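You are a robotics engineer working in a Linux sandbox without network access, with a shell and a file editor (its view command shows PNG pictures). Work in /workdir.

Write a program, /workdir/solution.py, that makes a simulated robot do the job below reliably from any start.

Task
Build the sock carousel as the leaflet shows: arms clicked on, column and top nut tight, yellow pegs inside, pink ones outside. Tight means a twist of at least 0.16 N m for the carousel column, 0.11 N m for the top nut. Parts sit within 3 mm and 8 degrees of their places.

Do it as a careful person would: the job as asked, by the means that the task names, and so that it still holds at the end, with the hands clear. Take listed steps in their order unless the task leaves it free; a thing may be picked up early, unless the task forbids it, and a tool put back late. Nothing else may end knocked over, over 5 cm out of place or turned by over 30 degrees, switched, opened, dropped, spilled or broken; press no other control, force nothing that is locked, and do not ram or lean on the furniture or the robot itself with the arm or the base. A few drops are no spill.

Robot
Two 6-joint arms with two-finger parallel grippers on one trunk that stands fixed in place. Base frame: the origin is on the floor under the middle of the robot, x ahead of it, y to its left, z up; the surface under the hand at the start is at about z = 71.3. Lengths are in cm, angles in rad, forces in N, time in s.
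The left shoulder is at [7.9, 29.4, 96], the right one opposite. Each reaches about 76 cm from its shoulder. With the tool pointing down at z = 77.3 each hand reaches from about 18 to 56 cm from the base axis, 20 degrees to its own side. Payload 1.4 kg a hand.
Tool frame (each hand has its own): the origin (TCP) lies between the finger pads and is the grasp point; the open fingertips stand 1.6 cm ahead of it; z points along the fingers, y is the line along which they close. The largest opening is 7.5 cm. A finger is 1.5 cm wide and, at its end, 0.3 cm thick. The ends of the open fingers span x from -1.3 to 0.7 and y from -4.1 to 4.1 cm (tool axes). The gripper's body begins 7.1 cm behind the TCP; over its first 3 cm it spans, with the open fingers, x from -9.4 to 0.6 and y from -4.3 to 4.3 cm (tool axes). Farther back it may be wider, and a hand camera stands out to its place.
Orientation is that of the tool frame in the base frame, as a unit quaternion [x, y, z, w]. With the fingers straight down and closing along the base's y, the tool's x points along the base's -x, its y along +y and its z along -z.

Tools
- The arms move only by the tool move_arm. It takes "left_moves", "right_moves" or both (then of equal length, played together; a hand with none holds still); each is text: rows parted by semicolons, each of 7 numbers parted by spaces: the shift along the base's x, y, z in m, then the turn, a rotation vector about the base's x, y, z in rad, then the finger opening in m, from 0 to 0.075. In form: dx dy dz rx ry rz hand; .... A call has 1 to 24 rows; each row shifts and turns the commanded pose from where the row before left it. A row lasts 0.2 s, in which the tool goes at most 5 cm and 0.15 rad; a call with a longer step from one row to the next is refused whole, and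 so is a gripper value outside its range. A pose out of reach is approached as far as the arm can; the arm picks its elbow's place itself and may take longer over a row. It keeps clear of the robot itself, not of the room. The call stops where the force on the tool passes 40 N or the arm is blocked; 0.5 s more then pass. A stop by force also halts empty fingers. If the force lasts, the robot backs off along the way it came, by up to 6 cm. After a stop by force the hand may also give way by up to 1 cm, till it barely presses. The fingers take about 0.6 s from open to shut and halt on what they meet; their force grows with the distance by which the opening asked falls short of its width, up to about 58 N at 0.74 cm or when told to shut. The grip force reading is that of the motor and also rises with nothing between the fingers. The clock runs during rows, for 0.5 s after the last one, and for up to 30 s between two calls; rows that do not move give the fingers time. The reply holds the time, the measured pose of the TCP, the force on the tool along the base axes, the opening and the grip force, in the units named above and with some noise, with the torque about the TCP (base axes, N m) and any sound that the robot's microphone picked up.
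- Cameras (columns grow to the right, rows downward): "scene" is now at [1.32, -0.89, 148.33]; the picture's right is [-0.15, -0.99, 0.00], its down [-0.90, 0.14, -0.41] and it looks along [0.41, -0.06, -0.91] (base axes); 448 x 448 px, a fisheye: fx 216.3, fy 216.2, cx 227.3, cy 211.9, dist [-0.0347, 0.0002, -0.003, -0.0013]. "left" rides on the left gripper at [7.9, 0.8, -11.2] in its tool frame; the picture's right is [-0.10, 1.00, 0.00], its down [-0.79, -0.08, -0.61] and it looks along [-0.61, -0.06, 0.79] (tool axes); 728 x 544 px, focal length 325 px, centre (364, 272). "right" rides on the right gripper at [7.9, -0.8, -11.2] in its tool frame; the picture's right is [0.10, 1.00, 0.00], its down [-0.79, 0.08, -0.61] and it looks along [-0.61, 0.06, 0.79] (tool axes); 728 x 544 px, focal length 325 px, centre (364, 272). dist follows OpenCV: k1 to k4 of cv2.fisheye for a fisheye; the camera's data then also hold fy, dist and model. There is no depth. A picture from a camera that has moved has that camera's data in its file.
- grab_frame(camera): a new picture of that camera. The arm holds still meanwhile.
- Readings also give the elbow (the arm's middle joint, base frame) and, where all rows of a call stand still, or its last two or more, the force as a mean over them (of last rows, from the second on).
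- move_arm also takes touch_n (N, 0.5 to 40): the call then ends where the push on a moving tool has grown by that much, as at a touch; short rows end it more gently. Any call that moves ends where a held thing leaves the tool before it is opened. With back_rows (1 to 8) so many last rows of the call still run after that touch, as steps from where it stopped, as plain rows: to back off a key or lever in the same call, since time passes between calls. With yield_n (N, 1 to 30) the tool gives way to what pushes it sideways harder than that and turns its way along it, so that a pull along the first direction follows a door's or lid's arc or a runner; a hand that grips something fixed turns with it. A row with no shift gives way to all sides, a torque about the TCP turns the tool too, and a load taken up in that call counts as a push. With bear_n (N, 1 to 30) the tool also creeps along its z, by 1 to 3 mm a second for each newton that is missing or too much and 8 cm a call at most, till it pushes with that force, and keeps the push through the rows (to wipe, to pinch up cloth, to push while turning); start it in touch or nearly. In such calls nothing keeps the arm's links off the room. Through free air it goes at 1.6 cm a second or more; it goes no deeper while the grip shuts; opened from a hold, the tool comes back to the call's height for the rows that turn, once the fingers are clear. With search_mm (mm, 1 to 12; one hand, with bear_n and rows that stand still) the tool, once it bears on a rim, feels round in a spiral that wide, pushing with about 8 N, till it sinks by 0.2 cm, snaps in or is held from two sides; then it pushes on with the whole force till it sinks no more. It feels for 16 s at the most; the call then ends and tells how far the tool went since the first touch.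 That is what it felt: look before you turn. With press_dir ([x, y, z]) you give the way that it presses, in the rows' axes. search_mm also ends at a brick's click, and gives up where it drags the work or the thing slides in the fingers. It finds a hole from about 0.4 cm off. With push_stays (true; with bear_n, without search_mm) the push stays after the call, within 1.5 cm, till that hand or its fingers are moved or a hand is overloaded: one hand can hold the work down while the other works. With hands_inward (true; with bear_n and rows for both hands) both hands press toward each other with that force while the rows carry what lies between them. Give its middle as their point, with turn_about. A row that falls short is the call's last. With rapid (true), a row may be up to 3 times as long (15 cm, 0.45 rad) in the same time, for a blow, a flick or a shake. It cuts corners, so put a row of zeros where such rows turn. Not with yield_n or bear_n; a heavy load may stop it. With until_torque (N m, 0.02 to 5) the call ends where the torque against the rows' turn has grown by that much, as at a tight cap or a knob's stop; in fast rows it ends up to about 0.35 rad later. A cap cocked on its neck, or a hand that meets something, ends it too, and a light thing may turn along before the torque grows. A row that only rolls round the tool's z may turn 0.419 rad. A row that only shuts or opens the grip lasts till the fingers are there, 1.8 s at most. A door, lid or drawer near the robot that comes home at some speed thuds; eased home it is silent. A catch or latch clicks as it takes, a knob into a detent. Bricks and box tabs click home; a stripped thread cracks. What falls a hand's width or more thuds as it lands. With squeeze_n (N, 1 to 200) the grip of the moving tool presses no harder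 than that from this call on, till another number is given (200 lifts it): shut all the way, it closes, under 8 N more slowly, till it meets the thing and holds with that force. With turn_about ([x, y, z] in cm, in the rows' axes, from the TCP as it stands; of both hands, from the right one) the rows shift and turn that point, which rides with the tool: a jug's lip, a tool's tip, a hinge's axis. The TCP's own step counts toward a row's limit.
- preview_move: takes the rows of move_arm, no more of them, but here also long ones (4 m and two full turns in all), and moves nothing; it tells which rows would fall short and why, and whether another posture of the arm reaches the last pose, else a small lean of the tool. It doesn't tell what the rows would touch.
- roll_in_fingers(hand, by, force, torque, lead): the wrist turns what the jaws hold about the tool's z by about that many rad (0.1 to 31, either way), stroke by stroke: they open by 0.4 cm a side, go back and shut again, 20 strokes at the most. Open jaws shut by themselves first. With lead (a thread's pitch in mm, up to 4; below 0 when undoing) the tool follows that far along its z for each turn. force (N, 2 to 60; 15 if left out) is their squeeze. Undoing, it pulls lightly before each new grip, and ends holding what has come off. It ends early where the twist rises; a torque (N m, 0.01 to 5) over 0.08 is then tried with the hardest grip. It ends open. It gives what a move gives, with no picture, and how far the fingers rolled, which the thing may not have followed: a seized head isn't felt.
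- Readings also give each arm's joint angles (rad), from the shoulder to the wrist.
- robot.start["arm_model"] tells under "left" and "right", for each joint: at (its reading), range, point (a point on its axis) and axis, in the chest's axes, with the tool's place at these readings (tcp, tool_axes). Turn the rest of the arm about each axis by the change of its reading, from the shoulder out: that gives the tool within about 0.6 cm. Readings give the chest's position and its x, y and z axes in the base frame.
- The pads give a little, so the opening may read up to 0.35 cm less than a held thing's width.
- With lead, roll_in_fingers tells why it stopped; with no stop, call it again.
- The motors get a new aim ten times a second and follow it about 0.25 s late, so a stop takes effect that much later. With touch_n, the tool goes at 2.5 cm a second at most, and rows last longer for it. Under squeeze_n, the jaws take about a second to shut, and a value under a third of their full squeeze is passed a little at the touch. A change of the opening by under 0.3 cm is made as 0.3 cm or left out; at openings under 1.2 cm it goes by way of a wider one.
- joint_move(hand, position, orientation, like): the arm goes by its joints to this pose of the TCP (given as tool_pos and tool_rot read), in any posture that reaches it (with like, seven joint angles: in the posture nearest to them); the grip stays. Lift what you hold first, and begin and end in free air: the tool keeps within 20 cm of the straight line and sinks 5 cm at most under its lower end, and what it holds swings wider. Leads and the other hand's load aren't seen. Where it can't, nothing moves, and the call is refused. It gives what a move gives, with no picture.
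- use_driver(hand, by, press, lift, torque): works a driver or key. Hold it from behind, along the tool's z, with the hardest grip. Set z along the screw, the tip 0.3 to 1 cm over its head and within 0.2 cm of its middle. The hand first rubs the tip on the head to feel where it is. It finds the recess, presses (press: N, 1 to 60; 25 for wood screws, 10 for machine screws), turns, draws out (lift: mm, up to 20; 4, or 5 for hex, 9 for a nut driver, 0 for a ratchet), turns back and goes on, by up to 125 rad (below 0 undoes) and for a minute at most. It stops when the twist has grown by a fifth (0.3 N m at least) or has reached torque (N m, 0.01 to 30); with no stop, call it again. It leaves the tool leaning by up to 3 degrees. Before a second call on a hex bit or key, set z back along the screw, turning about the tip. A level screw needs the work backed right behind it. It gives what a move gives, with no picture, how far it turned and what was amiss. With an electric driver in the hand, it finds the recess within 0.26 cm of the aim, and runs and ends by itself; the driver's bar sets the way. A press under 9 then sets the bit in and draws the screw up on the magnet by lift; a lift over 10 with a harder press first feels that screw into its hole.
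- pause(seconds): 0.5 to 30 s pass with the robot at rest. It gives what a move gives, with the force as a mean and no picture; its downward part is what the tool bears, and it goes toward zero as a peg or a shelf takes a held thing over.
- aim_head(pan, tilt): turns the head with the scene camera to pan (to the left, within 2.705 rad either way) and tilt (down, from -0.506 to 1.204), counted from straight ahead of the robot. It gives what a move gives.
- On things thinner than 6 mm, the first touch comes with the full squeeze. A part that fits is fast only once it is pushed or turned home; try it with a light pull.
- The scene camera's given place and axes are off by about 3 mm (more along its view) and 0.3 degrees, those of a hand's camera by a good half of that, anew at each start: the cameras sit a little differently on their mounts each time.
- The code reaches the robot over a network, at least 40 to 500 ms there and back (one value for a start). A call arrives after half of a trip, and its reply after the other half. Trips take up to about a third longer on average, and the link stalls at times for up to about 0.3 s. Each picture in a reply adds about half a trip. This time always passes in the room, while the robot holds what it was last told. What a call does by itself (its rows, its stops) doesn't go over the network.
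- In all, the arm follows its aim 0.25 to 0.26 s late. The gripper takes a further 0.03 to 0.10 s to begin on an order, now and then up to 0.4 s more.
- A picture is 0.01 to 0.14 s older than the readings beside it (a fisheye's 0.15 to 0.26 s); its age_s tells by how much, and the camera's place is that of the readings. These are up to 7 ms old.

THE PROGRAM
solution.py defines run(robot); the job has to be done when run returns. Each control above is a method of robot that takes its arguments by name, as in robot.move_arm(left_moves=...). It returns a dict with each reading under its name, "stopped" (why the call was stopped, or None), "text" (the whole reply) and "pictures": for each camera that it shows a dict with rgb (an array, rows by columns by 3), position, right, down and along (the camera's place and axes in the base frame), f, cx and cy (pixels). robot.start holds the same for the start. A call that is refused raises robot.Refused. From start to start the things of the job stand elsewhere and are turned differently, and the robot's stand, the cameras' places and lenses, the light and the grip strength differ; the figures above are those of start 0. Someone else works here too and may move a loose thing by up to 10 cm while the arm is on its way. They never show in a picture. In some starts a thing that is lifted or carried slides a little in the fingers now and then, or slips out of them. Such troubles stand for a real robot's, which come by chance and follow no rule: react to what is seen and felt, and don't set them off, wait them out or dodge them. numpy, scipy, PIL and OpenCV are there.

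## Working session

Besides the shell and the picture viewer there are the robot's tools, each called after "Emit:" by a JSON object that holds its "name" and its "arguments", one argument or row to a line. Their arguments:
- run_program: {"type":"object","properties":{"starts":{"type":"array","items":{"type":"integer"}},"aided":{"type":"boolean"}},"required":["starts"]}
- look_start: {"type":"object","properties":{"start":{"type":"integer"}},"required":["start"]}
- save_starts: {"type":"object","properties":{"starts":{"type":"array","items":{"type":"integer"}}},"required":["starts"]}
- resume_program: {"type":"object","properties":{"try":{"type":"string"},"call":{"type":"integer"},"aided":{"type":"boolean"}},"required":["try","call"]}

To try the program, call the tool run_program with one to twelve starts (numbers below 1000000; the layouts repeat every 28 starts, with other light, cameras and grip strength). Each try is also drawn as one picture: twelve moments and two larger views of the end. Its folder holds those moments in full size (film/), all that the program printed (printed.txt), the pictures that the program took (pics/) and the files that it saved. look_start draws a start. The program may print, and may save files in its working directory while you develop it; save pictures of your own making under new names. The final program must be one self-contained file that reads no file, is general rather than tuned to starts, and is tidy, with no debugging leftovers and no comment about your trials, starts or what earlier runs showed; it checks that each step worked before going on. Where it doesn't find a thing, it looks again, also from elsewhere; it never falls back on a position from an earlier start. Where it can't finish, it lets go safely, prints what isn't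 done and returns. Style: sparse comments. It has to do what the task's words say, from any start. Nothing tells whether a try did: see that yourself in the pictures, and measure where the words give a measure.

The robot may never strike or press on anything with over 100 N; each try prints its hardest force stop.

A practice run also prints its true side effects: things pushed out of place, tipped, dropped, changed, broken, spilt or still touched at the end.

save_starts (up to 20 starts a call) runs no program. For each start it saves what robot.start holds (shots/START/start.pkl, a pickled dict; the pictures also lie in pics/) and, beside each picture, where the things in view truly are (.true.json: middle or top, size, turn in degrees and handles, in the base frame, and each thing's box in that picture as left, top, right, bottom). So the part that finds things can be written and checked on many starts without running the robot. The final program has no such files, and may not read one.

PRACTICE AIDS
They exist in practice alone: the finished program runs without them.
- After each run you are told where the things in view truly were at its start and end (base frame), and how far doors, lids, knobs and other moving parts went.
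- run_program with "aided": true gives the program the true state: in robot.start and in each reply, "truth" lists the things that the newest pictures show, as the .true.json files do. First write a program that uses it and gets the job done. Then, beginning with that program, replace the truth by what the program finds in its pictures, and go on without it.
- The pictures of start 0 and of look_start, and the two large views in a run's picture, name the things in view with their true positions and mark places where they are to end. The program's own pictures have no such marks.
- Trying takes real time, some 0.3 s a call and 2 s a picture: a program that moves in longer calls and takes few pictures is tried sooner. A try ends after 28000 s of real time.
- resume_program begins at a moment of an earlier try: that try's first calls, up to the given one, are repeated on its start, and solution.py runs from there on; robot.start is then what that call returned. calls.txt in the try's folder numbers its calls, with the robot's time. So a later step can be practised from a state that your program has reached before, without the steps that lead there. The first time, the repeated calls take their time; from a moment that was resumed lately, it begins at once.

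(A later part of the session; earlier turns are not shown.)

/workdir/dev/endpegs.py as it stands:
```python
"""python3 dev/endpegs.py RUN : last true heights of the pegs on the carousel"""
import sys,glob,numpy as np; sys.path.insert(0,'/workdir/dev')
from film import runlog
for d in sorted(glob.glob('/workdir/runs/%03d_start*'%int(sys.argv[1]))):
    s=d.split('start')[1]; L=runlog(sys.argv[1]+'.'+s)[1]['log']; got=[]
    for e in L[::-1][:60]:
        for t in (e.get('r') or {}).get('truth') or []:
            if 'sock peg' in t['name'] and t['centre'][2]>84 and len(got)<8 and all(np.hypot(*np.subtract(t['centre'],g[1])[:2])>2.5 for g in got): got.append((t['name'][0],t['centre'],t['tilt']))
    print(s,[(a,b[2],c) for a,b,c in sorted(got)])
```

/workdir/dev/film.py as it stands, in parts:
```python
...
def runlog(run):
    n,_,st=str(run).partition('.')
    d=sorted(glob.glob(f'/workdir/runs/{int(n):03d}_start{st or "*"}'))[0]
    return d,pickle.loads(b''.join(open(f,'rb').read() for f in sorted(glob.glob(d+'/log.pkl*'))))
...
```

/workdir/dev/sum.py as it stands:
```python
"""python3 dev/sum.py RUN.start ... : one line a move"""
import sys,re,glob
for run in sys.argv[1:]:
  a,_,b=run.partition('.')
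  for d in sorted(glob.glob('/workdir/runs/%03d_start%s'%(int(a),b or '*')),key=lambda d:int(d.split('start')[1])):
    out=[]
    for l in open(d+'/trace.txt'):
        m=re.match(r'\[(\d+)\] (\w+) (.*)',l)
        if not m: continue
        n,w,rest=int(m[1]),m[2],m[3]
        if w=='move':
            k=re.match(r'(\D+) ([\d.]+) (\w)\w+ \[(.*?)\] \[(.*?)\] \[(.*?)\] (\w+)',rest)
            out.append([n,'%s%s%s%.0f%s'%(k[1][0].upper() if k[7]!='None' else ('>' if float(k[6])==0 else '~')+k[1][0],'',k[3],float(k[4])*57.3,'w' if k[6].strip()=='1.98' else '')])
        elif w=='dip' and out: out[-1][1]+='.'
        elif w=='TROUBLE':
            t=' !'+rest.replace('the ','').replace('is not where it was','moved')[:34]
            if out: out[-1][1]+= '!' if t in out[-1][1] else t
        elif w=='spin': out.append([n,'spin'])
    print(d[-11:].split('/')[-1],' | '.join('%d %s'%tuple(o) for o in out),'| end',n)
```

Emit:
{"name": "run_program", "arguments": {
  "starts": [108,109,110,111,112,113,114,115,116,117,118,119],
  "aided": true
}}

```text
start 108: the program ran to its end; ended at 1351 s after 848 calls; force stops 0; side effects: none; picture: runs/084_start108/film.png
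truly, at the start (base frame, cm): weighted carousel foot middle [27.1, 26.0, 75.8], turned -27.0 degrees; carousel hub middle [56.7, 10.4, 75.1], turned 149.0 degrees; carousel arm middle [33.0, 3.6, 74.5], turned -47.0 degrees; carousel arm middle [38.1, 5.3, 74.5], turned -50.0 degrees; carousel arm middle [38.5, 11.5, 74.5], turned -36.0 degrees; carousel arm middle [42.0, 14.3, 74.5], turned -43.0 degrees; yellow sock peg middle [57.1, -6.0, 76.6], turned 179.0 degrees; yellow sock peg middle [33.8, -2.7, 76.6], turned 138.0 degrees; yellow sock peg middle [41.0, 23.3, 76.6], turned -23.0 degrees; yellow sock peg middle [68.7, 5.2, 76.6], turned -172.0 degrees; pink sock peg middle [49.9, -10.1, 76.6], turned -149.0 degrees; pink sock peg middle [54.8, -9.4, 76.6], turned 89.0 degrees; pink sock peg middle [45.8, -15.5, 76.6], turned 17.0 degrees; pink sock peg middle [24.9, 7.7, 76.6], turned 138.0 degrees; carousel column middle [44.9, 18.7, 75.6], turned 170.0 degrees; top nut middle [71.1, 14.0, 75.0], turned 109.0 degrees
truly, at the end (base frame, cm): weighted carousel foot middle [27.2, 25.8, 75.8], turned -30.0 degrees; carousel hub middle [27.2, 25.8, 85.8], turned 43.0 degrees; carousel arm middle [22.8, 21.7, 86.4], turned -138.0 degrees; carousel arm middle [31.2, 21.4, 86.4], turned -48.0 degrees; carousel arm middle [31.5, 29.9, 86.4], turned 44.0 degrees; carousel arm middle [23.1, 30.1, 86.4], turned 134.0 degrees; yellow sock peg middle [31.5, 29.9, 85.6], turned 44.0 degrees; yellow sock peg middle [22.8, 21.7, 85.6], turned 43.0 degrees; yellow sock peg middle [23.1, 30.1, 85.6], turned -46.0 degrees; yellow sock peg middle [31.2, 21.4, 85.6], turned 133.0 degrees; pink sock peg middle [20.1, 19.3, 85.6], turned 42.0 degrees; pink sock peg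 middle [34.2, 32.4, 85.6], turned -137.0 degrees; pink sock peg middle [20.5, 32.8, 85.6], turned -47.0 degrees; carousel column middle [27.2, 25.8, 82.1], turned -131.0 degrees; top nut middle [27.2, 25.8, 88.0], turned 39.0 degrees; thumb nut middle [15.2, 55.5, 74.7], turned 135.0 degrees

start 109: the program ran to its end; ended at 1424 s after 924 calls; force stops 0; side effects: none; picture: runs/084_start109/film.png
truly, at the start (base frame, cm): weighted carousel foot middle [23.6, 21.5, 75.8], turned -43.0 degrees; carousel hub middle [48.9, 9.7, 75.1], turned 156.0 degrees; carousel arm middle [24.4, 6.0, 74.5], turned 133.0 degrees; carousel arm middle [34.8, -4.4, 74.5], turned 164.0 degrees; carousel arm middle [38.2, 4.3, 74.5], turned -51.0 degrees; carousel arm middle [41.5, 8.3, 74.5], turned -45.0 degrees; yellow sock peg middle [36.9, -15.0, 76.6], turned 117.0 degrees; yellow sock peg middle [30.4, 13.3, 76.6], turned -25.0 degrees; yellow sock peg middle [58.7, -17.1, 76.6], turned 142.0 degrees; yellow sock peg middle [42.4, -3.5, 76.6], turned -9.0 degrees; pink sock peg middle [54.2, 2.3, 76.6], turned -78.0 degrees; pink sock peg middle [62.1, 1.3, 76.6], turned -72.0 degrees; pink sock peg middle [61.7, -9.6, 76.6], turned -140.0 degrees; pink sock peg middle [50.0, -20.3, 76.6], turned 99.0 degrees; carousel column middle [36.0, 27.4, 75.6], turned -179.0 degrees; top nut middle [68.1, 5.3, 75.0], turned 16.0 degrees
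truly, at the end (base frame, cm): weighted carousel foot middle [28.6, 21.6, 75.8], turned -45.0 degrees; carousel hub middle [28.6, 21.6, 85.8], turned -51.0 degrees; carousel arm middle [32.5, 17.0, 86.4], turned -49.0 degrees; carousel arm middle [23.9, 17.9, 86.4], turned -143.0 degrees; carousel arm middle [24.8, 26.2, 86.4], turned 130.0 degrees; carousel arm middle [33.2, 25.4, 86.4], turned 41.0 degrees; yellow sock peg middle [32.4, 17.0, 85.6], turned -50.0 degrees; yellow sock peg middle [24.8, 26.2, 85.6], turned 130.0 degrees; yellow sock peg middle [23.9, 17.9, 85.6], turned 37.0 degrees; yellow sock peg middle [33.2, 25.4, 85.6], turned 41.0 degrees; pink sock peg middle [22.5, 29.0, 85.6], turned 129.0 degrees; pink sock peg middle [36.0, 27.8, 85.6], turned 40.0 degrees; pink sock peg middle [21.0, 15.7, 85.6], turned -144.0 degrees; pink sock peg middle [34.8, 14.2, 85.6], turned 130.0 degrees; carousel column middle [28.6, 21.6, 82.1], turned -100.0 degrees; top nut middle [28.6, 21.6, 88.0], turned 25.0 degrees
Trying again: the pink peg is not where it was
Trying again: the nut is not where it was

start 110: the program ran to its end; ended at 1482 s after 899 calls; force stops 0; side effects: none; picture: runs/084_start110/film.png
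truly, at the start (base frame, cm): weighted carousel foot middle [29.6, 15.0, 75.8], turned -48.0 degrees; carousel hub middle [55.8, 3.9, 75.1], turned -31.0 degrees; carousel arm middle [66.4, -16.1, 74.5], turned -67.0 degrees; carousel arm middle [26.3, 4.1, 74.5], turned 142.0 degrees; carousel arm middle [37.9, -1.2, 74.5], turned 102.0 degrees; carousel arm middle [42.8, 5.5, 74.5], turned -49.0 degrees; yellow sock peg middle [45.7, 10.6, 76.6], turned 139.0 degrees; yellow sock peg middle [56.3, -26.9, 76.6], turned 59.0 degrees; yellow sock peg middle [63.7, -4.4, 76.6], turned -68.0 degrees; yellow sock peg middle [41.7, 13.4, 76.6], turned 51.0 degrees; pink sock peg middle [41.0, -10.0, 76.6], turned 162.0 degrees; pink sock peg middle [48.6, 0.5, 76.6], turned 20.0 degrees; pink sock peg middle [46.6, -5.7, 76.6], turned 72.0 degrees; pink sock peg middle [48.5, -23.9, 76.6], turned 30.0 degrees; carousel column middle [51.4, 13.9, 75.6], turned 117.0 degrees; top nut middle [72.0, -3.8, 75.0], turned 14.0 degrees
truly, at the end (base frame, cm): weighted carousel foot middle [29.6, 15.0, 75.8], turned -48.0 degrees; carousel hub middle [29.6, 15.0, 85.8], turned -60.0 degrees; carousel arm middle [26.5, 20.2, 86.4], turned 121.0 degrees; carousel arm middle [32.5, 9.8, 86.4], turned -60.0 degrees; carousel arm middle [34.7, 18.0, 86.4], turned 30.0 degrees; carousel arm middle [24.4, 12.0, 86.4], turned -149.0 degrees; yellow sock peg middle [26.6, 20.1, 85.6], turned 121.0 degrees; yellow sock peg middle [32.5, 9.9, 85.6], turned 119.0 degrees; yellow sock peg middle [34.7, 18.0, 85.6], turned -149.0 degrees; yellow sock peg middle [24.4, 12.0, 85.6], turned 31.0 degrees; pink sock peg middle [21.3, 10.1, 85.6], turned -150.0 degrees; pink sock peg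 middle [24.7, 23.3, 85.6], turned 122.0 degrees; pink sock peg middle [37.9, 19.9, 85.6], turned 30.0 degrees; carousel column middle [29.6, 15.0, 82.1], turned 77.0 degrees; top nut middle [29.6, 15.0, 88.0], turned 26.0 degrees; winch leaflet middle [21.8, 67.1, 88.7], turned -45.0 degrees
Trying again: the column is not where it was
Trying again: the column is not where it was

start 111: the program ran to its end; ended at 1223 s after 838 calls; force stops 0; side effects: none; picture: runs/084_start111/film.png
truly, at the start (base frame, cm): weighted carousel foot middle [34.2, 18.5, 75.8], turned -54.0 degrees; carousel hub middle [60.9, 0.2, 75.1], turned 139.0 degrees; carousel arm middle [36.4, -14.3, 74.5], turned 132.0 degrees; carousel arm middle [38.2, -2.8, 74.5], turned -44.0 degrees; carousel arm middle [24.1, 4.3, 74.5], turned -79.0 degrees; carousel arm middle [42.4, 5.9, 74.5], turned 53.0 degrees; yellow sock peg middle [44.4, -8.0, 76.6], turned 45.0 degrees; yellow sock peg middle [29.3, 8.0, 76.6], turned 13.0 degrees; yellow sock peg middle [70.7, 0.2, 76.6], turned -176.0 degrees; pink sock peg middle [55.0, -21.3, 76.6], turned -168.0 degrees; pink sock peg middle [43.5, -22.4, 76.6], turned 61.0 degrees; pink sock peg middle [30.5, -4.8, 76.6], turned 82.0 degrees; carousel column middle [49.0, 13.6, 79.9], turned 126.0 degrees; top nut middle [48.5, 1.9, 75.0], turned -101.0 degrees; sock middle [42.3, -60.3, 71.8], its own corners (two of the hem, then the upper outer ends) [[60.1, -52.8, 72.2], [39.4, -51.7, 71.5], [26.9, -73.1, 71.6], [34.3, -76.5, 71.7]], the middle of its top edge [46.2, -56.8, 71.5], 100% lying open; carousel leaflet middle [58.7, 24.3, 87.3], turned -44.0 degrees
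truly, at the end (base frame, cm): weighted carousel foot middle [34.2, 18.4, 75.8], turned -55.0 degrees; carousel hub middle [34.2, 18.4, 85.8], turned -3.0 degrees; carousel arm middle [34.5, 24.4, 86.4], turned 87.0 degrees; carousel arm middle [33.8, 12.5, 86.4], turned -94.0 degrees; carousel arm middle [28.2, 18.8, 86.4], turned 177.0 degrees; carousel arm middle [40.1, 18.1, 86.4], turned -4.0 degrees; yellow sock peg middle [34.5, 24.4, 85.6], turned -93.0 degrees; yellow sock peg middle [40.1, 18.1, 85.6], turned 177.0 degrees; yellow sock peg middle [33.8, 12.5, 85.6], turned 86.0 degrees; yellow sock peg middle [28.2, 18.8, 85.6], turned -3.0 degrees; pink sock peg middle [34.7, 28.0, 85.6], turned 87.0 degrees; pink sock peg middle [24.6, 19.0, 85.6], turned -3.0 degrees; pink sock peg middle [33.6, 8.9, 85.6], turned 86.0 degrees; pink sock peg middle [43.8, 17.9, 85.6], turned -4.0 degrees; carousel column middle [34.2, 18.4, 82.1], turned 126.0 degrees; top nut middle [34.2, 18.4, 88.0], turned -78.0 degrees
Trying again: the yellow peg is not where it was

start 112: the program ran to its end; ended at 1489 s after 882 calls; force stops 0; side effects: none; picture: runs/084_start112/film.png
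truly, at the start (base frame, cm): weighted carousel foot middle [32.7, 24.5, 75.8], turned -36.0 degrees; carousel hub middle [74.6, 6.7, 75.1], turned 25.0 degrees; carousel arm middle [37.4, -1.4, 74.5], turned -51.0 degrees; carousel arm middle [27.2, 6.5, 74.5], turned 29.0 degrees; carousel arm middle [39.1, 6.8, 74.5], turned -41.0 degrees; carousel arm middle [48.4, 8.9, 74.5], turned 126.0 degrees; yellow sock peg middle [67.0, -0.1, 76.6], turned -161.0 degrees; yellow sock peg middle [54.3, -17.0, 76.6], turned 150.0 degrees; yellow sock peg middle [40.2, 12.0, 76.6], turned 37.0 degrees; pink sock peg middle [46.7, 18.0, 76.6], turned -21.0 degrees; pink sock peg middle [41.8, -13.4, 76.6], turned -169.0 degrees; pink sock peg middle [29.6, 0.2, 76.6], turned 124.0 degrees; carousel column middle [55.8, 14.1, 75.6], turned -61.0 degrees; top nut middle [63.5, 6.6, 75.0], turned 138.0 degrees; sock middle [42.3, -53.2, 71.8], its own corners (two of the hem, then the upper outer ends) [[60.1, -45.8, 72.2], [39.4, -44.7, 71.5], [26.9, -66.0, 71.6], [34.3, -69.4, 71.7]], the middle of its top edge [46.2, -49.8, 71.5], 100% lying open; crank grip middle [20.5, 41.0, 75.7], turned 135.0 degrees
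truly, at the end (base frame, cm): weighted carousel foot middle [32.7, 24.5, 75.8], turned -36.0 degrees; carousel hub middle [32.7, 24.6, 85.8], turned 85.0 degrees; carousel arm middle [33.2, 30.5, 86.4], turned 85.0 degrees; carousel arm middle [26.7, 25.1, 86.4], turned 176.0 degrees; carousel arm middle [38.6, 24.2, 86.4], turned -2.0 degrees; carousel arm middle [32.2, 18.6, 86.4], turned -94.0 degrees; yellow sock peg middle [33.2, 30.5, 85.6], turned 86.0 degrees; yellow sock peg middle [32.2, 18.7, 85.6], turned -94.0 degrees; yellow sock peg middle [38.6, 24.2, 85.6], turned -2.0 degrees; yellow sock peg middle [26.7, 25.0, 85.6], turned 177.0 degrees; pink sock peg middle [42.3, 24.1, 85.6], turned 177.0 degrees; pink sock peg middle [32.0, 15.0, 85.6], turned -94.0 degrees; pink sock peg middle [33.5, 34.2, 85.6], turned 85.0 degrees; pink sock peg middle [23.0, 25.3, 85.6], turned -5.0 degrees; carousel column middle [32.7, 24.5, 82.1], turned 47.0 degrees; top nut middle [32.7, 24.5, 88.0], turned 128.0 degrees

start 113: the program ran to its end; ended at 1335 s after 859 calls; force stops 0; side effects: none; picture: runs/084_start113/film.png
truly, at the start (base frame, cm): weighted carousel foot middle [37.8, 6.1, 75.8], turned -91.0 degrees; carousel hub middle [48.3, -24.1, 75.1], turned -125.0 degrees; carousel arm middle [23.7, -17.2, 74.5], turned -106.0 degrees; carousel arm middle [30.4, -15.8, 74.5], turned -90.0 degrees; carousel arm middle [36.0, -13.1, 74.5], turned -89.0 degrees; carousel arm middle [46.2, -9.7, 74.5], turned -100.0 degrees; yellow sock peg middle [44.6, -32.5, 76.6], turned 139.0 degrees; yellow sock peg middle [20.9, -27.7, 76.6], turned 162.0 degrees; yellow sock peg middle [41.3, -15.9, 76.6], turned 88.0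 degrees; yellow sock peg middle [38.8, -22.3, 76.6], turned 23.0 degrees; pink sock peg middle [32.1, -8.1, 76.6], turned 170.0 degrees; pink sock peg middle [24.1, -41.3, 76.6], turned -158.0 degrees; pink sock peg middle [41.5, -10.3, 76.6], turned 174.0 degrees; pink sock peg middle [47.9, -37.4, 76.6], turned -103.0 degrees; carousel column middle [26.3, -3.3, 75.6], turned -171.0 degrees; top nut middle [63.9, -34.8, 75.0], turned -179.0 degrees
truly, at the end (base frame, cm): weighted carousel foot middle [37.8, 6.1, 75.8], turned -92.0 degrees; carousel hub middle [37.8, 6.1, 85.8], turned 73.0 degrees; carousel arm middle [32.1, 7.9, 86.4], turned 162.0 degrees; carousel arm middle [43.5, 4.3, 86.4], turned -18.0 degrees; carousel arm middle [36.1, 0.4, 86.4], turned -106.0 degrees; carousel arm middle [39.5, 11.9, 86.4], turned 74.0 degrees; yellow sock peg middle [36.1, 0.4, 85.6], turned -108.0 degrees; yellow sock peg middle [39.5, 11.8, 85.6], turned -103.0 degrees; yellow sock peg middle [32.1, 7.9, 85.6], turned -17.0 degrees; yellow sock peg middle [43.5, 4.3, 85.6], turned -19.0 degrees; pink sock peg middle [47.0, 3.2, 85.6], turned 158.0 degrees; pink sock peg middle [28.6, 9.0, 85.6], turned -16.0 degrees; pink sock peg middle [35.1, -3.1, 85.6], turned -106.0 degrees; pink sock peg middle [40.5, 15.4, 85.6], turned -105.0 degrees; carousel column middle [37.8, 6.1, 82.1], turned -139.0 degrees; top nut middle [37.8, 6.1, 88.0], turned -100.0 degrees
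Trying again: the yellow peg is not where it was
Trying again: the pink peg is not where it was

start 114: the program ran to its end; ended at 1306 s after 877 calls; force stops 0; side effects: none; picture: runs/084_start114/film.png
truly, at the start (base frame, cm): weighted carousel foot middle [28.6, 16.6, 75.8], turned -42.0 degrees; carousel hub middle [68.2, -13.9, 75.1], turned 139.0 degrees; carousel arm middle [33.2, -7.7, 74.5], turned 118.0 degrees; carousel arm middle [38.7, -3.7, 74.5], turned 114.0 degrees; carousel arm middle [43.9, 0.0, 74.5], turned -42.0 degrees; carousel arm middle [44.2, 5.4, 74.5], turned -43.0 degrees; yellow sock peg middle [39.6, -12.7, 76.6], turned 122.0 degrees; yellow sock peg middle [52.8, 4.4, 76.6], turned 142.0 degrees; yellow sock peg middle [60.3, -16.3, 76.6], turned -68.0 degrees; yellow sock peg middle [56.6, -20.5, 76.6], turned 108.0 degrees; pink sock peg middle [46.9, -22.4, 76.6], turned -145.0 degrees; pink sock peg middle [55.9, 1.8, 76.6], turned -89.0 degrees; pink sock peg middle [62.7, -22.4, 76.6], turned 139.0 degrees; pink sock peg middle [58.4, -25.0, 76.6], turned -119.0 degrees; carousel column middle [43.2, 19.7, 75.6], turned -53.0 degrees; top nut middle [66.2, -1.9, 75.0], turned 133.0 degrees
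truly, at the end (base frame, cm): weighted carousel foot middle [28.6, 16.6, 75.8], turned -42.0 degrees; carousel hub middle [28.6, 16.7, 85.8], turned 147.0 degrees; carousel arm middle [23.5, 19.8, 86.4], turned 149.0 degrees; carousel arm middle [33.7, 13.5, 86.4], turned -32.0 degrees; carousel arm middle [31.7, 21.8, 86.4], turned 59.0 degrees; carousel arm middle [25.4, 11.6, 86.4], turned -122.0 degrees; yellow sock peg middle [23.5, 19.8, 85.6], turned -30.0 degrees; yellow sock peg middle [31.7, 21.7, 85.6], turned -120.0 degrees; yellow sock peg middle [33.6, 13.4, 85.6], turned 150.0 degrees; yellow sock peg middle [25.5, 11.6, 85.6], turned 58.0 degrees; pink sock peg middle [33.6, 24.9, 85.6], turned 60.0 degrees; pink sock peg middle [20.3, 21.7, 85.6], turned 148.0 degrees; pink sock peg middle [23.5, 8.5, 85.6], turned -122.0 degrees; pink sock peg middle [36.7, 11.5, 85.6], turned -33.0 degrees; carousel column middle [28.6, 16.6, 82.1], turned 93.0 degrees; top nut middle [28.6, 16.6, 88.0], turned 165.0 degrees
Trying again: the arm is not held properly

start 115: the program ran to its end; ended at 1335 s after 775 calls; force stops 0; side effects: none; picture: runs/084_start115/film.png
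truly, at the start (base frame, cm): weighted carousel foot middle [37.8, -7.3, 75.8], turned -91.0 degrees; carousel hub middle [48.7, -39.9, 75.1], turned -78.0 degrees; carousel arm middle [25.4, -28.1, 74.5], turned 110.0 degrees; carousel arm middle [32.2, -57.6, 74.5], turned -91.0 degrees; carousel arm middle [31.1, -29.3, 74.5], turned 85.0 degrees; carousel arm middle [38.1, -24.1, 74.5], turned -109.0 degrees; yellow sock peg middle [31.2, -17.4, 76.6], turned 65.0 degrees; yellow sock peg middle [45.9, -47.3, 76.6], turned -33.0 degrees; yellow sock peg middle [49.2, -9.0, 76.6], turned 147.0 degrees; yellow sock peg middle [37.0, -33.6, 76.6], turned -3.0 degrees; pink sock peg middle [23.5, -10.8, 76.6], turned -46.0 degrees; pink sock peg middle [25.7, -36.5, 76.6], turned -15.0 degrees; pink sock peg middle [39.5, -57.9, 76.6], turned -105.0 degrees; pink sock peg middle [29.4, -37.3, 76.6], turned 99.0 degrees; carousel column middle [46.5, -23.1, 75.6], turned -70.0 degrees; top nut middle [56.3, -51.8, 75.0], turned 84.0 degrees
truly, at the end (base frame, cm): weighted carousel foot middle [37.7, -7.3, 75.8], turned -91.0 degrees; carousel hub middle [37.7, -7.3, 85.8], turned -59.0 degrees; carousel arm middle [34.7, -2.1, 86.4], turned 120.0 degrees; carousel arm middle [42.9, -4.3, 86.4], turned 30.0 degrees; carousel arm middle [32.6, -10.3, 86.4], turned -149.0 degrees; carousel arm middle [40.9, -12.4, 86.4], turned -58.0 degrees; yellow sock peg middle [40.9, -12.4, 85.6], turned -58.0 degrees; yellow sock peg middle [32.6, -10.3, 85.6], turned 30.0 degrees; yellow sock peg middle [34.7, -2.1, 85.6], turned -61.0 degrees; yellow sock peg middle [42.9, -4.3, 85.6], turned 29.0 degrees; pink sock peg middle [29.4, -12.2, 85.6], turned 30.0 degrees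; pink sock peg middle [42.8, -15.5, 85.6], turned -58.0 degrees; pink sock peg middle [46.1, -2.4, 85.6], turned 31.0 degrees; pink sock peg middle [32.9, 1.0, 85.6], turned -60.0 degrees; carousel column middle [37.7, -7.3, 82.1], turned -146.0 degrees; top nut middle [37.7, -7.3, 88.0], turned 127.0 degrees

start 116: the program ran to its end; ended at 1249 s after 821 calls; force stops 0; side effects: none; picture: runs/084_start116/film.png
truly, at the start (base frame, cm): weighted carousel foot middle [28.9, 16.9, 75.8], turned -47.0 degrees; carousel hub middle [48.3, 14.9, 75.1], turned -132.0 degrees; carousel arm middle [32.4, -6.7, 74.5], turned -34.0 degrees; carousel arm middle [35.3, -0.9, 74.5], turned -47.0 degrees; carousel arm middle [40.3, 0.6, 74.5], turned -38.0 degrees; carousel arm middle [70.5, -4.1, 74.5], turned -6.0 degrees; yellow sock peg middle [61.8, -24.1, 76.6], turned -107.0 degrees; yellow sock peg middle [25.9, -0.1, 76.6], turned -67.0 degrees; yellow sock peg middle [64.0, 0.8, 76.6], turned 13.0 degrees; yellow sock peg middle [43.1, -7.5, 76.6], turned 120.0 degrees; pink sock peg middle [58.8, -28.0, 76.6], turned -64.0 degrees; pink sock peg middle [45.0, -21.1, 76.6], turned 169.0 degrees; pink sock peg middle [48.2, 2.1, 76.6], turned 155.0 degrees; pink sock peg middle [65.0, -13.0, 76.6], turned 53.0 degrees; carousel column middle [42.1, 22.9, 75.6], turned 93.0 degrees; top nut middle [59.5, 4.4, 75.0], turned 139.0 degrees
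truly, at the end (base frame, cm): weighted carousel foot middle [29.0, 16.9, 75.8], turned -47.0 degrees; carousel hub middle [29.0, 17.0, 85.8], turned -113.0 degrees; carousel arm middle [31.3, 22.5, 86.4], turned 68.0 degrees; carousel arm middle [34.5, 14.8, 86.4], turned -21.0 degrees; carousel arm middle [23.5, 19.3, 86.4], turned 157.0 degrees; carousel arm middle [26.7, 11.5, 86.4], turned -113.0 degrees; yellow sock peg middle [34.5, 14.8, 85.6], turned 162.0 degrees; yellow sock peg middle [23.5, 19.3, 85.6], turned 157.0 degrees; yellow sock peg middle [26.7, 11.5, 85.6], turned -112.0 degrees; yellow sock peg middle [31.2, 22.5, 85.6], turned -112.0 degrees; pink sock peg middle [37.9, 13.5, 85.6], turned 159.0 degrees; pink sock peg middle [32.6, 25.9, 85.6], turned 67.0 degrees; pink sock peg middle [20.1, 20.7, 85.6], turned -23.0 degrees; pink sock peg middle [25.3, 8.1, 85.6], turned 67.0 degrees; carousel column middle [29.0, 16.9, 82.1], turned 93.0 degrees; top nut middle [29.0, 16.9, 88.0], turned 140.0 degrees

start 117: the program ran to its end; ended at 1118 s after 785 calls; force stops 0; side effects: none; picture: runs/084_start117/film.png
truly, at the start (base frame, cm): weighted carousel foot middle [36.6, -19.8, 75.8], turned -96.0 degrees; carousel hub middle [59.6, -64.3, 75.1], turned -165.0 degrees; carousel arm middle [31.3, -39.8, 74.5], turned -65.0 degrees; carousel arm middle [48.0, -36.4, 74.5], turned -64.0 degrees; carousel arm middle [29.2, -30.2, 74.5], turned -180.0 degrees; carousel arm middle [46.1, -63.2, 74.5], turned 173.0 degrees; yellow sock peg middle [37.3, -41.3, 76.6], turned -155.0 degrees; yellow sock peg middle [26.1, -63.5, 76.6], turned 58.0 degrees; yellow sock peg middle [50.8, -26.8, 76.6], turned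 171.0 degrees; yellow sock peg middle [38.7, -45.0, 76.6], turned -23.0 degrees; pink sock peg middle [20.9, -25.9, 76.6], turned 104.0 degrees; pink sock peg middle [29.9, -47.4, 76.6], turned 41.0 degrees; pink sock peg middle [24.6, -17.4, 76.6], turned 63.0 degrees; pink sock peg middle [22.5, -40.8, 76.6], turned -130.0 degrees; carousel column middle [50.7, -17.6, 75.6], turned 73.0 degrees; top nut middle [48.3, -56.6, 75.0], turned 82.0 degrees
truly, at the end (base frame, cm): weighted carousel foot middle [36.6, -19.8, 75.8], turned -96.0 degrees; carousel hub middle [36.6, -19.9, 85.8], turned -139.0 degrees; carousel arm middle [41.2, -16.0, 86.4], turned 40.0 degrees; carousel arm middle [40.6, -24.3, 86.4], turned -48.0 degrees; carousel arm middle [32.2, -23.8, 86.4], turned -138.0 degrees; carousel arm middle [32.8, -15.3, 86.4], turned 130.0 degrees; yellow sock peg middle [32.8, -15.3, 85.6], turned 130.0 degrees; yellow sock peg middle [32.2, -23.8, 85.6], turned -139.0 degrees; yellow sock peg middle [41.2, -16.0, 85.6], turned -141.0 degrees; yellow sock peg middle [40.6, -24.3, 85.6], turned -49.0 degrees; pink sock peg middle [43.1, -27.1, 85.6], turned 132.0 degrees; pink sock peg middle [29.5, -26.3, 85.6], turned 41.0 degrees; pink sock peg middle [44.1, -13.6, 85.6], turned -140.0 degrees; pink sock peg middle [30.5, -12.4, 85.6], turned 130.0 degrees; carousel column middle [36.6, -19.8, 82.1], turned -175.0 degrees; top nut middle [36.6, -19.8, 88.0], turned 140.0 degrees

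start 118: the program ran to its end; ended at 1315 s after 863 calls; force stops 0; side effects: none; picture: runs/084_start118/film.png
truly, at the start (base frame, cm): weighted carousel foot middle [25.9, 21.5, 75.8], turned -53.0 degrees; carousel hub middle [54.2, 7.2, 75.1], turned -45.0 degrees; carousel arm middle [32.0, 32.5, 74.5], turned 135.0 degrees; carousel arm middle [30.2, 2.2, 74.5], turned 42.0 degrees; carousel arm middle [48.7, -19.0, 74.5], turned 48.0 degrees; carousel arm middle [37.5, 9.2, 74.5], turned -15.0 degrees; yellow sock peg middle [59.8, 2.7, 76.6], turned 74.0 degrees; yellow sock peg middle [69.6, -7.6, 76.6], turned 21.0 degrees; yellow sock peg middle [21.2, 6.4, 76.6], turned 102.0 degrees; yellow sock peg middle [45.2, 4.4, 76.6], turned -170.0 degrees; pink sock peg middle [40.5, -3.9, 76.6], turned -137.0 degrees; pink sock peg middle [51.3, 1.9, 76.6], turned 100.0 degrees; pink sock peg middle [33.9, -2.0, 76.6], turned -47.0 degrees; pink sock peg middle [64.0, -5.5, 76.6], turned 145.0 degrees; carousel column middle [45.1, 16.3, 75.6], turned 127.0 degrees; top nut middle [67.8, 3.6, 75.0], turned -68.0 degrees
truly, at the end (base frame, cm): weighted carousel foot middle [26.8, 22.0, 75.8], turned -54.0 degrees; carousel hub middle [26.8, 22.0, 85.8], turned 55.0 degrees; carousel arm middle [21.9, 25.4, 86.4], turned 145.0 degrees; carousel arm middle [23.4, 17.1, 86.4], turned -125.0 degrees; carousel arm middle [31.8, 18.6, 86.4], turned -34.0 degrees; carousel arm middle [30.2, 26.9, 86.4], turned 55.0 degrees; yellow sock peg middle [31.7, 18.7, 85.7], turned 145.0 degrees; yellow sock peg middle [21.9, 25.4, 85.6], turned 145.0 degrees; yellow sock peg middle [23.4, 17.1, 85.6], turned -126.0 degrees; yellow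 sock peg middle [30.2, 26.9, 85.6], turned -124.0 degrees; pink sock peg middle [34.8, 16.6, 85.6], turned -35.0 degrees; pink sock peg middle [18.9, 27.5, 85.6], turned -34.0 degrees; pink sock peg middle [32.3, 29.9, 85.6], turned 56.0 degrees; pink sock peg middle [21.3, 14.1, 85.6], turned -124.0 degrees; carousel column middle [26.8, 22.0, 82.1], turned -85.0 degrees; top nut middle [26.8, 22.0, 88.0], turned -111.0 degrees
Trying again: the nut does not follow the fingertips

start 119: the program ran to its end; ended at 1625 s after 1166 calls; force stops 0; side effects: none; picture: runs/084_start119/film.png
truly, at the start (base frame, cm): weighted carousel foot middle [36.9, 9.7, 75.8], turned -64.0 degrees; carousel hub middle [59.1, 3.0, 75.1], turned -53.0 degrees; carousel arm middle [36.1, -6.7, 74.5], turned -49.0 degrees; carousel arm middle [33.6, -9.8, 74.5], turned 137.0 degrees; carousel arm middle [44.3, -5.6, 74.5], turned -48.0 degrees; carousel arm middle [50.7, -2.9, 74.5], turned -40.0 degrees; yellow sock peg middle [47.4, -14.7, 76.0], turned 51.0 degrees; yellow sock peg middle [53.1, -24.0, 76.6], turned -145.0 degrees; yellow sock peg middle [41.3, -14.1, 76.6], turned -18.0 degrees; pink sock peg middle [56.7, 9.3, 76.6], turned -54.0 degrees; pink sock peg middle [64.1, -24.3, 76.6], turned 108.0 degrees; pink sock peg middle [48.1, -25.2, 76.6], turned -1.0 degrees; carousel column middle [50.2, 15.6, 75.6], turned 94.0 degrees; top nut middle [72.0, -8.5, 75.0], turned 165.0 degrees; crank grip middle [24.0, 30.4, 75.7], turned 135.0 degrees; peg block middle [54.4, -15.6, 75.2], turned -45.0 degrees
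truly, at the end (base frame, cm): weighted carousel foot middle [36.9, 9.8, 75.8], turned -65.0 degrees; carousel hub middle [36.9, 9.8, 85.8], turned -115.0 degrees; carousel arm middle [34.3, 4.4, 86.4], turned -115.0 degrees; carousel arm middle [39.4, 15.2, 86.4], turned 64.0 degrees; carousel arm middle [31.5, 12.4, 86.4], turned 155.0 degrees; carousel arm middle [42.3, 7.3, 86.4], turned -25.0 degrees; yellow sock peg middle [34.4, 4.4, 85.6], turned 64.0 degrees; yellow sock peg middle [42.3, 7.3, 85.6], turned 155.0 degrees; yellow sock peg middle [39.4, 15.2, 85.6], turned 65.0 degrees; yellow sock peg middle [31.5, 12.4, 85.6], turned -26.0 degrees; pink sock peg middle [28.1, 14.0, 85.6], turned -25.0 degrees; pink sock peg middle [45.6, 5.8, 85.6], turned 153.0 degrees; pink sock peg middle [41.0, 18.6, 85.6], turned 64.0 degrees; pink sock peg middle [32.8, 1.1, 85.6], turned -115.0 degrees; carousel column middle [36.9, 9.8, 82.1], turned 79.0 degrees; top nut middle [36.9, 9.8, 88.0], turned 86.0 degrees
Trying again: the arm is not where it was
Trying again: the arm is not where it was
Trying again: the arm does not go in
Trying again: the yellow peg is not where it was
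Trying again: the yellow peg is not where it was
```

```bash
cd /workdir; python3 dev/endpegs.py 84 | cut -c1-200; python3 dev/tight.py 84 | cut -c1-200 | tail -30; python3 dev/sum.py 84 | cut -c1-520
```

```text
108 [('p', 85.6, 1), ('p', 85.6, 1), ('p', 85.6, 0), ('p', 85.6, 1), ('y', 85.6, 1), ('y', 85.6, 1), ('y', 85.6, 1), ('y', 85.6, 0)]
109 [('p', 85.6, 0), ('p', 85.6, 1), ('p', 85.6, 0), ('p', 85.6, 2), ('y', 85.6, 2), ('y', 85.6, 3), ('y', 85.6, 1), ('y', 85.6, 3)]
110 [('p', 85.6, 1), ('p', 85.6, 0), ('p', 85.6, 2), ('p', 85.6, 0), ('y', 85.6, 0), ('y', 85.6, 0), ('y', 85.6, 0), ('y', 85.6, 0)]
111 [('p', 85.6, 0), ('p', 85.6, 1), ('p', 85.6, 1), ('p', 85.6, 0), ('y', 85.6, 1), ('y', 85.6, 1), ('y', 85.6, 0), ('y', 85.6, 0)]
112 [('p', 85.6, 3), ('p', 85.6, 0), ('p', 85.6, 0), ('p', 85.6, 0), ('y', 85.6, 2), ('y', 85.6, 0), ('y', 85.6, 0), ('y', 85.6, 0)]
113 [('p', 85.6, 2), ('p', 85.6, 1), ('p', 85.6, 1), ('p', 85.6, 1), ('y', 85.6, 1), ('y', 85.6, 1), ('y', 85.6, 0), ('y', 85.6, 0)]
114 [('p', 85.6, 2), ('p', 85.6, 0), ('p', 85.6, 0), ('p', 85.6, 1), ('y', 85.6, 1), ('y', 85.6, 2), ('y', 85.6, 1), ('y', 85.6, 2)]
115 [('p', 85.6, 1), ('p', 85.6, 1), ('p', 85.6, 2), ('p', 85.6, 1), ('y', 85.6, 1), ('y', 85.6, 1), ('y', 85.6, 2), ('y', 85.6, 1)]
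116 [('p', 85.6, 2), ('p', 85.6, 0), ('p', 85.6, 1), ('p', 85.6, 1), ('y', 85.6, 2), ('y', 85.6, 1), ('y', 85.6, 1), ('y', 85.6, 2)]
117 [('p', 85.6, 1), ('p', 85.6, 1), ('p', 85.6, 2), ('p', 85.6, 2), ('y', 85.6, 0), ('y', 85.6, 1), ('y', 85.6, 2), ('y', 85.6, 2)]
118 [('p', 85.6, 1), ('p', 85.6, 0), ('p', 85.6, 1), ('p', 85.6, 1), ('y', 85.6, 1), ('y', 85.6, 1), ('y', 85.6, 1), ('y', 85.7, 0)]
119 [('p', 85.6, 2), ('p', 85.6, 1), ('p', 85.6, 1), ('p', 85.6, 2), ('y', 85.6, 1), ('y', 85.6, 3), ('y', 85.6, 1), ('y', 85.6, 1)]
108 column twist 0.60 free 0.05 rel 259.0->259.0 | op nut twist 0.45 free 0.05 rel 170.0->170.0
109 column twist 0.47 free 0.07 rel 305.0->305.0 | op nut twist 0.46 free 0.06 rel 125.0->125.0
110 column twist 0.55 free 0.07 rel 125.0->125.0 | op nut twist 0.42 free 0.06 rel 309.0->309.0
111 column twist 0.66 free 0.08 rel 181.0->181.0 | op nut twist 0.37 free 0.05 rel 156.0->156.0
112 column twist 0.49 free 0.08 rel 83.0->83.0 | op nut twist 0.51 free 0.07 rel 81.0->81.0
113 column twist 0.43 free 0.09 rel 313.0->313.0 | op nut twist 0.43 free 0.05 rel 39.0->39.0
114 column twist 0.43 free 0.09 rel 135.0->135.0 | op nut twist 0.42 free 0.07 rel 72.0->72.0
115 column twist 0.46 free 0.08 rel 305.0->305.0 | op nut twist 0.46 free 0.04 rel 273.0->273.0
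116 column twist 0.57 free 0.06 rel 140.0->140.0 | op nut twist 0.48 free 0.04 rel 47.0->47.0
117 column twist 0.50 free 0.06 rel 281.0->281.0 | op nut twist 0.42 free 0.07 rel 315.0->315.0
118 column twist 0.47 free 0.09 rel 328.0->329.0 | op nut twist 0.46 free 0.07 rel 334.0->334.0
119 column twist 0.52 free 0.08 rel 144.0->144.0 | op nut twist 0.43 free 0.06 rel 7.0->7.0
84_start108 45 ~cl-50 | 67 Cl0. | 162 ~al10 | 182 Hl30. | 220 Al10. | 249 Al10. | 294 Al0. | 326 spin | 333 Al10. | 362 ~yl60 | 386 >nl65 | 393 Nl46. | 507 Yl20. | 542 Yl10. | 581 Yl0. | 609 spin | 616 Yr30. | 650 Pl10. | 682 Pr20.. | 730 spin | 740 Pr20. | 777 spin | 787 Pr30. | end 846
84_start109 42 ~yl10 | 65 ~cl-75 | 86 Cr68. | 201 Hl20. | 234 Al0. | 260 Al0. | 296 Al30..... | 396 >al15 | 403 >al15 | 410 spin | 417 Al20. | 454 ~pl30 | 475 ~pl40 !pink peg moved  | 478 ~pr40w | 507 Nl52 !nut moved  | 520 Nl52. | 637 Yl10. | 667 Yl20. | 695 Yl20. | 728 Yr50. | 761 Pl20. | 793 Pl10. | 822 spin | 829 Pr20. | 865 spin | 875 Pr30. | end 923
84_start110 44 ~ar-15 | 64 ~yr30 | 86 ~cl-50 !column moved  | 91 ~cl-50 !column moved  | 96 ~cl-50 | 118 Cl0. | 206 Hl30. | 241 Al10. | 268 Ar30.. | 320 Al0. | 355 >ar40 | 367 Ar30... | 438 >nr57 | 445 Nr52. | 561 Yl10. | 589 Yr20. | 625 Yr30.. | 667 ~yr25w | 686 ~yl52w | 709 Yl10. | 737 Pr20. | 769 Pl20. | 808 Pl30. | 844 Pr40. | end 898
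84_start111 43 ~yr10 | 63 Cl30. | 170 Hl40. | 210 Al10. | 247 Al10. | 291 Al30. | 328 Ar30. | 372 Nl20. | 480 Yl20. | 519 Yr30. | 552 Yr50. | 581 ~yl66 !yellow peg moved  | 594 ~yl66 | 616 Yl20. | 661 Pl10. | 692 Pr20. | 724 spin | 735 Pr20. | 779 spin | 789 Pr50. | end 837
84_start112 49 ~ar10 | 73 ~cl90 | 97 Cl75. | 194 >hl52 | 204 ~nl46 | 227 >hl52 | 236 >hl52 | 244 ~hl40 | 265 Hl30. | 298 Al20. | 323 Al46. | 349 Al0. | 377 ~al10 | 398 Al10. | 432 Nl20. | 541 Yl30. | 567 Yr30. | 604 spin | 614 Yr30. | 649 spin | 659 Yr50. | 693 Pl20. | 734 Pl0. | 776 Pr30.. | 815 spin | 826 Pr30. | end 881
84_start113 43 ~cr-90 | 63 Cr60. | 164 Hr20. | 204 Al20. | 241 Ar30. | 280 Ar20. | 310 ~ar30 | 332 spin | 342 Ar20. | 381 Nr30. | 498 Yr20. | 527 Yr30. | 566 spin | 576 Yr20. | 612 ~yr-30w !yellow peg moved  | 615 Yl50w.. | 680 Pr20. | 710 Pr20 !pink peg moved  | 713 Pr0. | 764 Pr40. | 797 Pr30w. | end 858
84_start114 51 ~al10 | 73 Cl75.. | 205 Hr40. | 243 Al0. | 271 Al20. | 305 spin | 312 Al20 !arm is not held properly  | 326 spin | 334 Al0. | 368 ~ar10 | 392 Al10. | 418 Nl52. | 536 Yl20. | 564 Yl20. | 593 Yr40.. | 662 Yr30w. | 696 Pr20. | 731 Pl40. | 773 spin | 780 Pr30. | 814 spin | 824 Pr40.. | end 876
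84_start115 45 ~yr20 | 66 ~pr0 | 85 ~yr10 | 106 Cr68.. | 229 Hr10. | 261 Ar10. | 295 Ar10. | 333 Ar0. | 372 Ar30. | 404 Nr30. | 517 Yr20. | 550 Yr20. | 578 Yr10. | 608 Yr10. | 639 Pr10. | 668 Pr20. | 702 Pr0. | 729 Pr10. | end 774
84_start116 43 ~cl-90 | 67 Cl60. | 165 Hl20. | 198 Al0. | 223 Al10. | 258 Al0. | 298 >ar52 | 309 >ar52 | 318 spin | 328 Ar40.. | 384 Nl30. | 496 Yl10. | 522 Yl20. | 555 Yr50. | 590 Yr30w. | 642 Pl20. | 681 Pr20. | 713 spin | 723 Pr20. | 758 spin | 769 Pr40.. | end 819
84_start117 45 ~ar10 | 68 ~pr10 | 91 ~pr-15w | 113 ~cr90 | 134 Cr60.. | 257 Hr46. | 293 Ar10. | 318 Ar20. | 347 Ar-15. | 373 Ar20. | 401 Nr30. | 516 Yr10. | 548 Yr10. | 580 Yr10. | 608 Yr10. | 638 Pr10. | 675 Pr10. | 710 Pr0. | 739 Pr20. | end 783
84_start118 44 ~al30 | 68 ~al30 | 89 ~cl-40 | 110 Cl0. | 211 Hl30. | 248 Al10. | 274 Al0. | 302 Ar40. | 335 ~ar20 | 355 Al0. | 397 >nl52 !nut does not follow fingertips  | 409 >nr52 | 422 ~nl46 | 449 Nl10. | 563 Yl20. | 595 Yr50.. | 642 Yr50. | 668 Yl0w. | 700 Pl20. | 731 Pr20. | 763 Pl30. | 798 spin | 805 Pr50. | end 862
84_start119 43 ~ar30 | 65 ~pr-15 | 85 Cl68. | 222 Hr40. | 261 Al20.. | 306 Ar30. | 348 Al40 !arm moved  | 355 Al0 !arm moved  | 358 Al52. | 398 Al0.......... !arm does not go in  | 564 Ar10. | 606 ~nr52 | 628 Nl20.. | 760 Yr20 !yellow peg moved  | 765 Yr20. | 805 Yr40. | 834 Yr40. | 870 >yr30 | 879 spin | 888 Yr50 !yellow peg moved  | 894 Yr40w... | 986 Pr20. | 1016 Pl20.. | 1080 Pr40. | 1128 Pr30w. | end 1165
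```

```bash
cd /workdir && cat > dev/moves.py <<'EOF'
"""dev/py dev/moves.py RUN.start word [min] : when a single thing truly moved"""
import sys,numpy as np
from film import runlog
d,L=runlog(sys.argv[1]); last=None; lim=float(sys.argv[3]) if len(sys.argv)>3 else 0.3
for e in L['log']:
    for x in (e.get('r') or {}).get('truth') or []:
        if sys.argv[2] in x['name'] and (last is None or np.linalg.norm(np.subtract(x['centre'],last))>lim):
            last=x['centre']; print(e['n'],x['name'],x['centre'],x['yaw'],x.get('tilt'))
EOF
dev/py dev/moves.py 84.109 "carousel foot"; echo; dev/py dev/moves.py 84.118 "carousel foot"
```

```text
1 weighted carousel foot [23.6, 21.5, 75.8] -43.0 0
192 weighted carousel foot [23.4, 21.8, 76.1] -45.0 1
193 weighted carousel foot [23.7, 21.5, 76.4] -44.0 1
194 weighted carousel foot [28.3, 21.5, 76.6] -44.0 1
195 weighted carousel foot [28.6, 21.5, 75.9] -44.0 1

1 weighted carousel foot [25.9, 21.5, 75.8] -53.0 0
202 weighted carousel foot [25.3, 22.1, 76.1] -54.0 2
203 weighted carousel foot [25.7, 22.0, 76.5] -54.0 1
204 weighted carousel foot [26.9, 21.9, 76.5] -54.0 1
205 weighted carousel foot [26.8, 22.0, 75.9] -54.0 1
```

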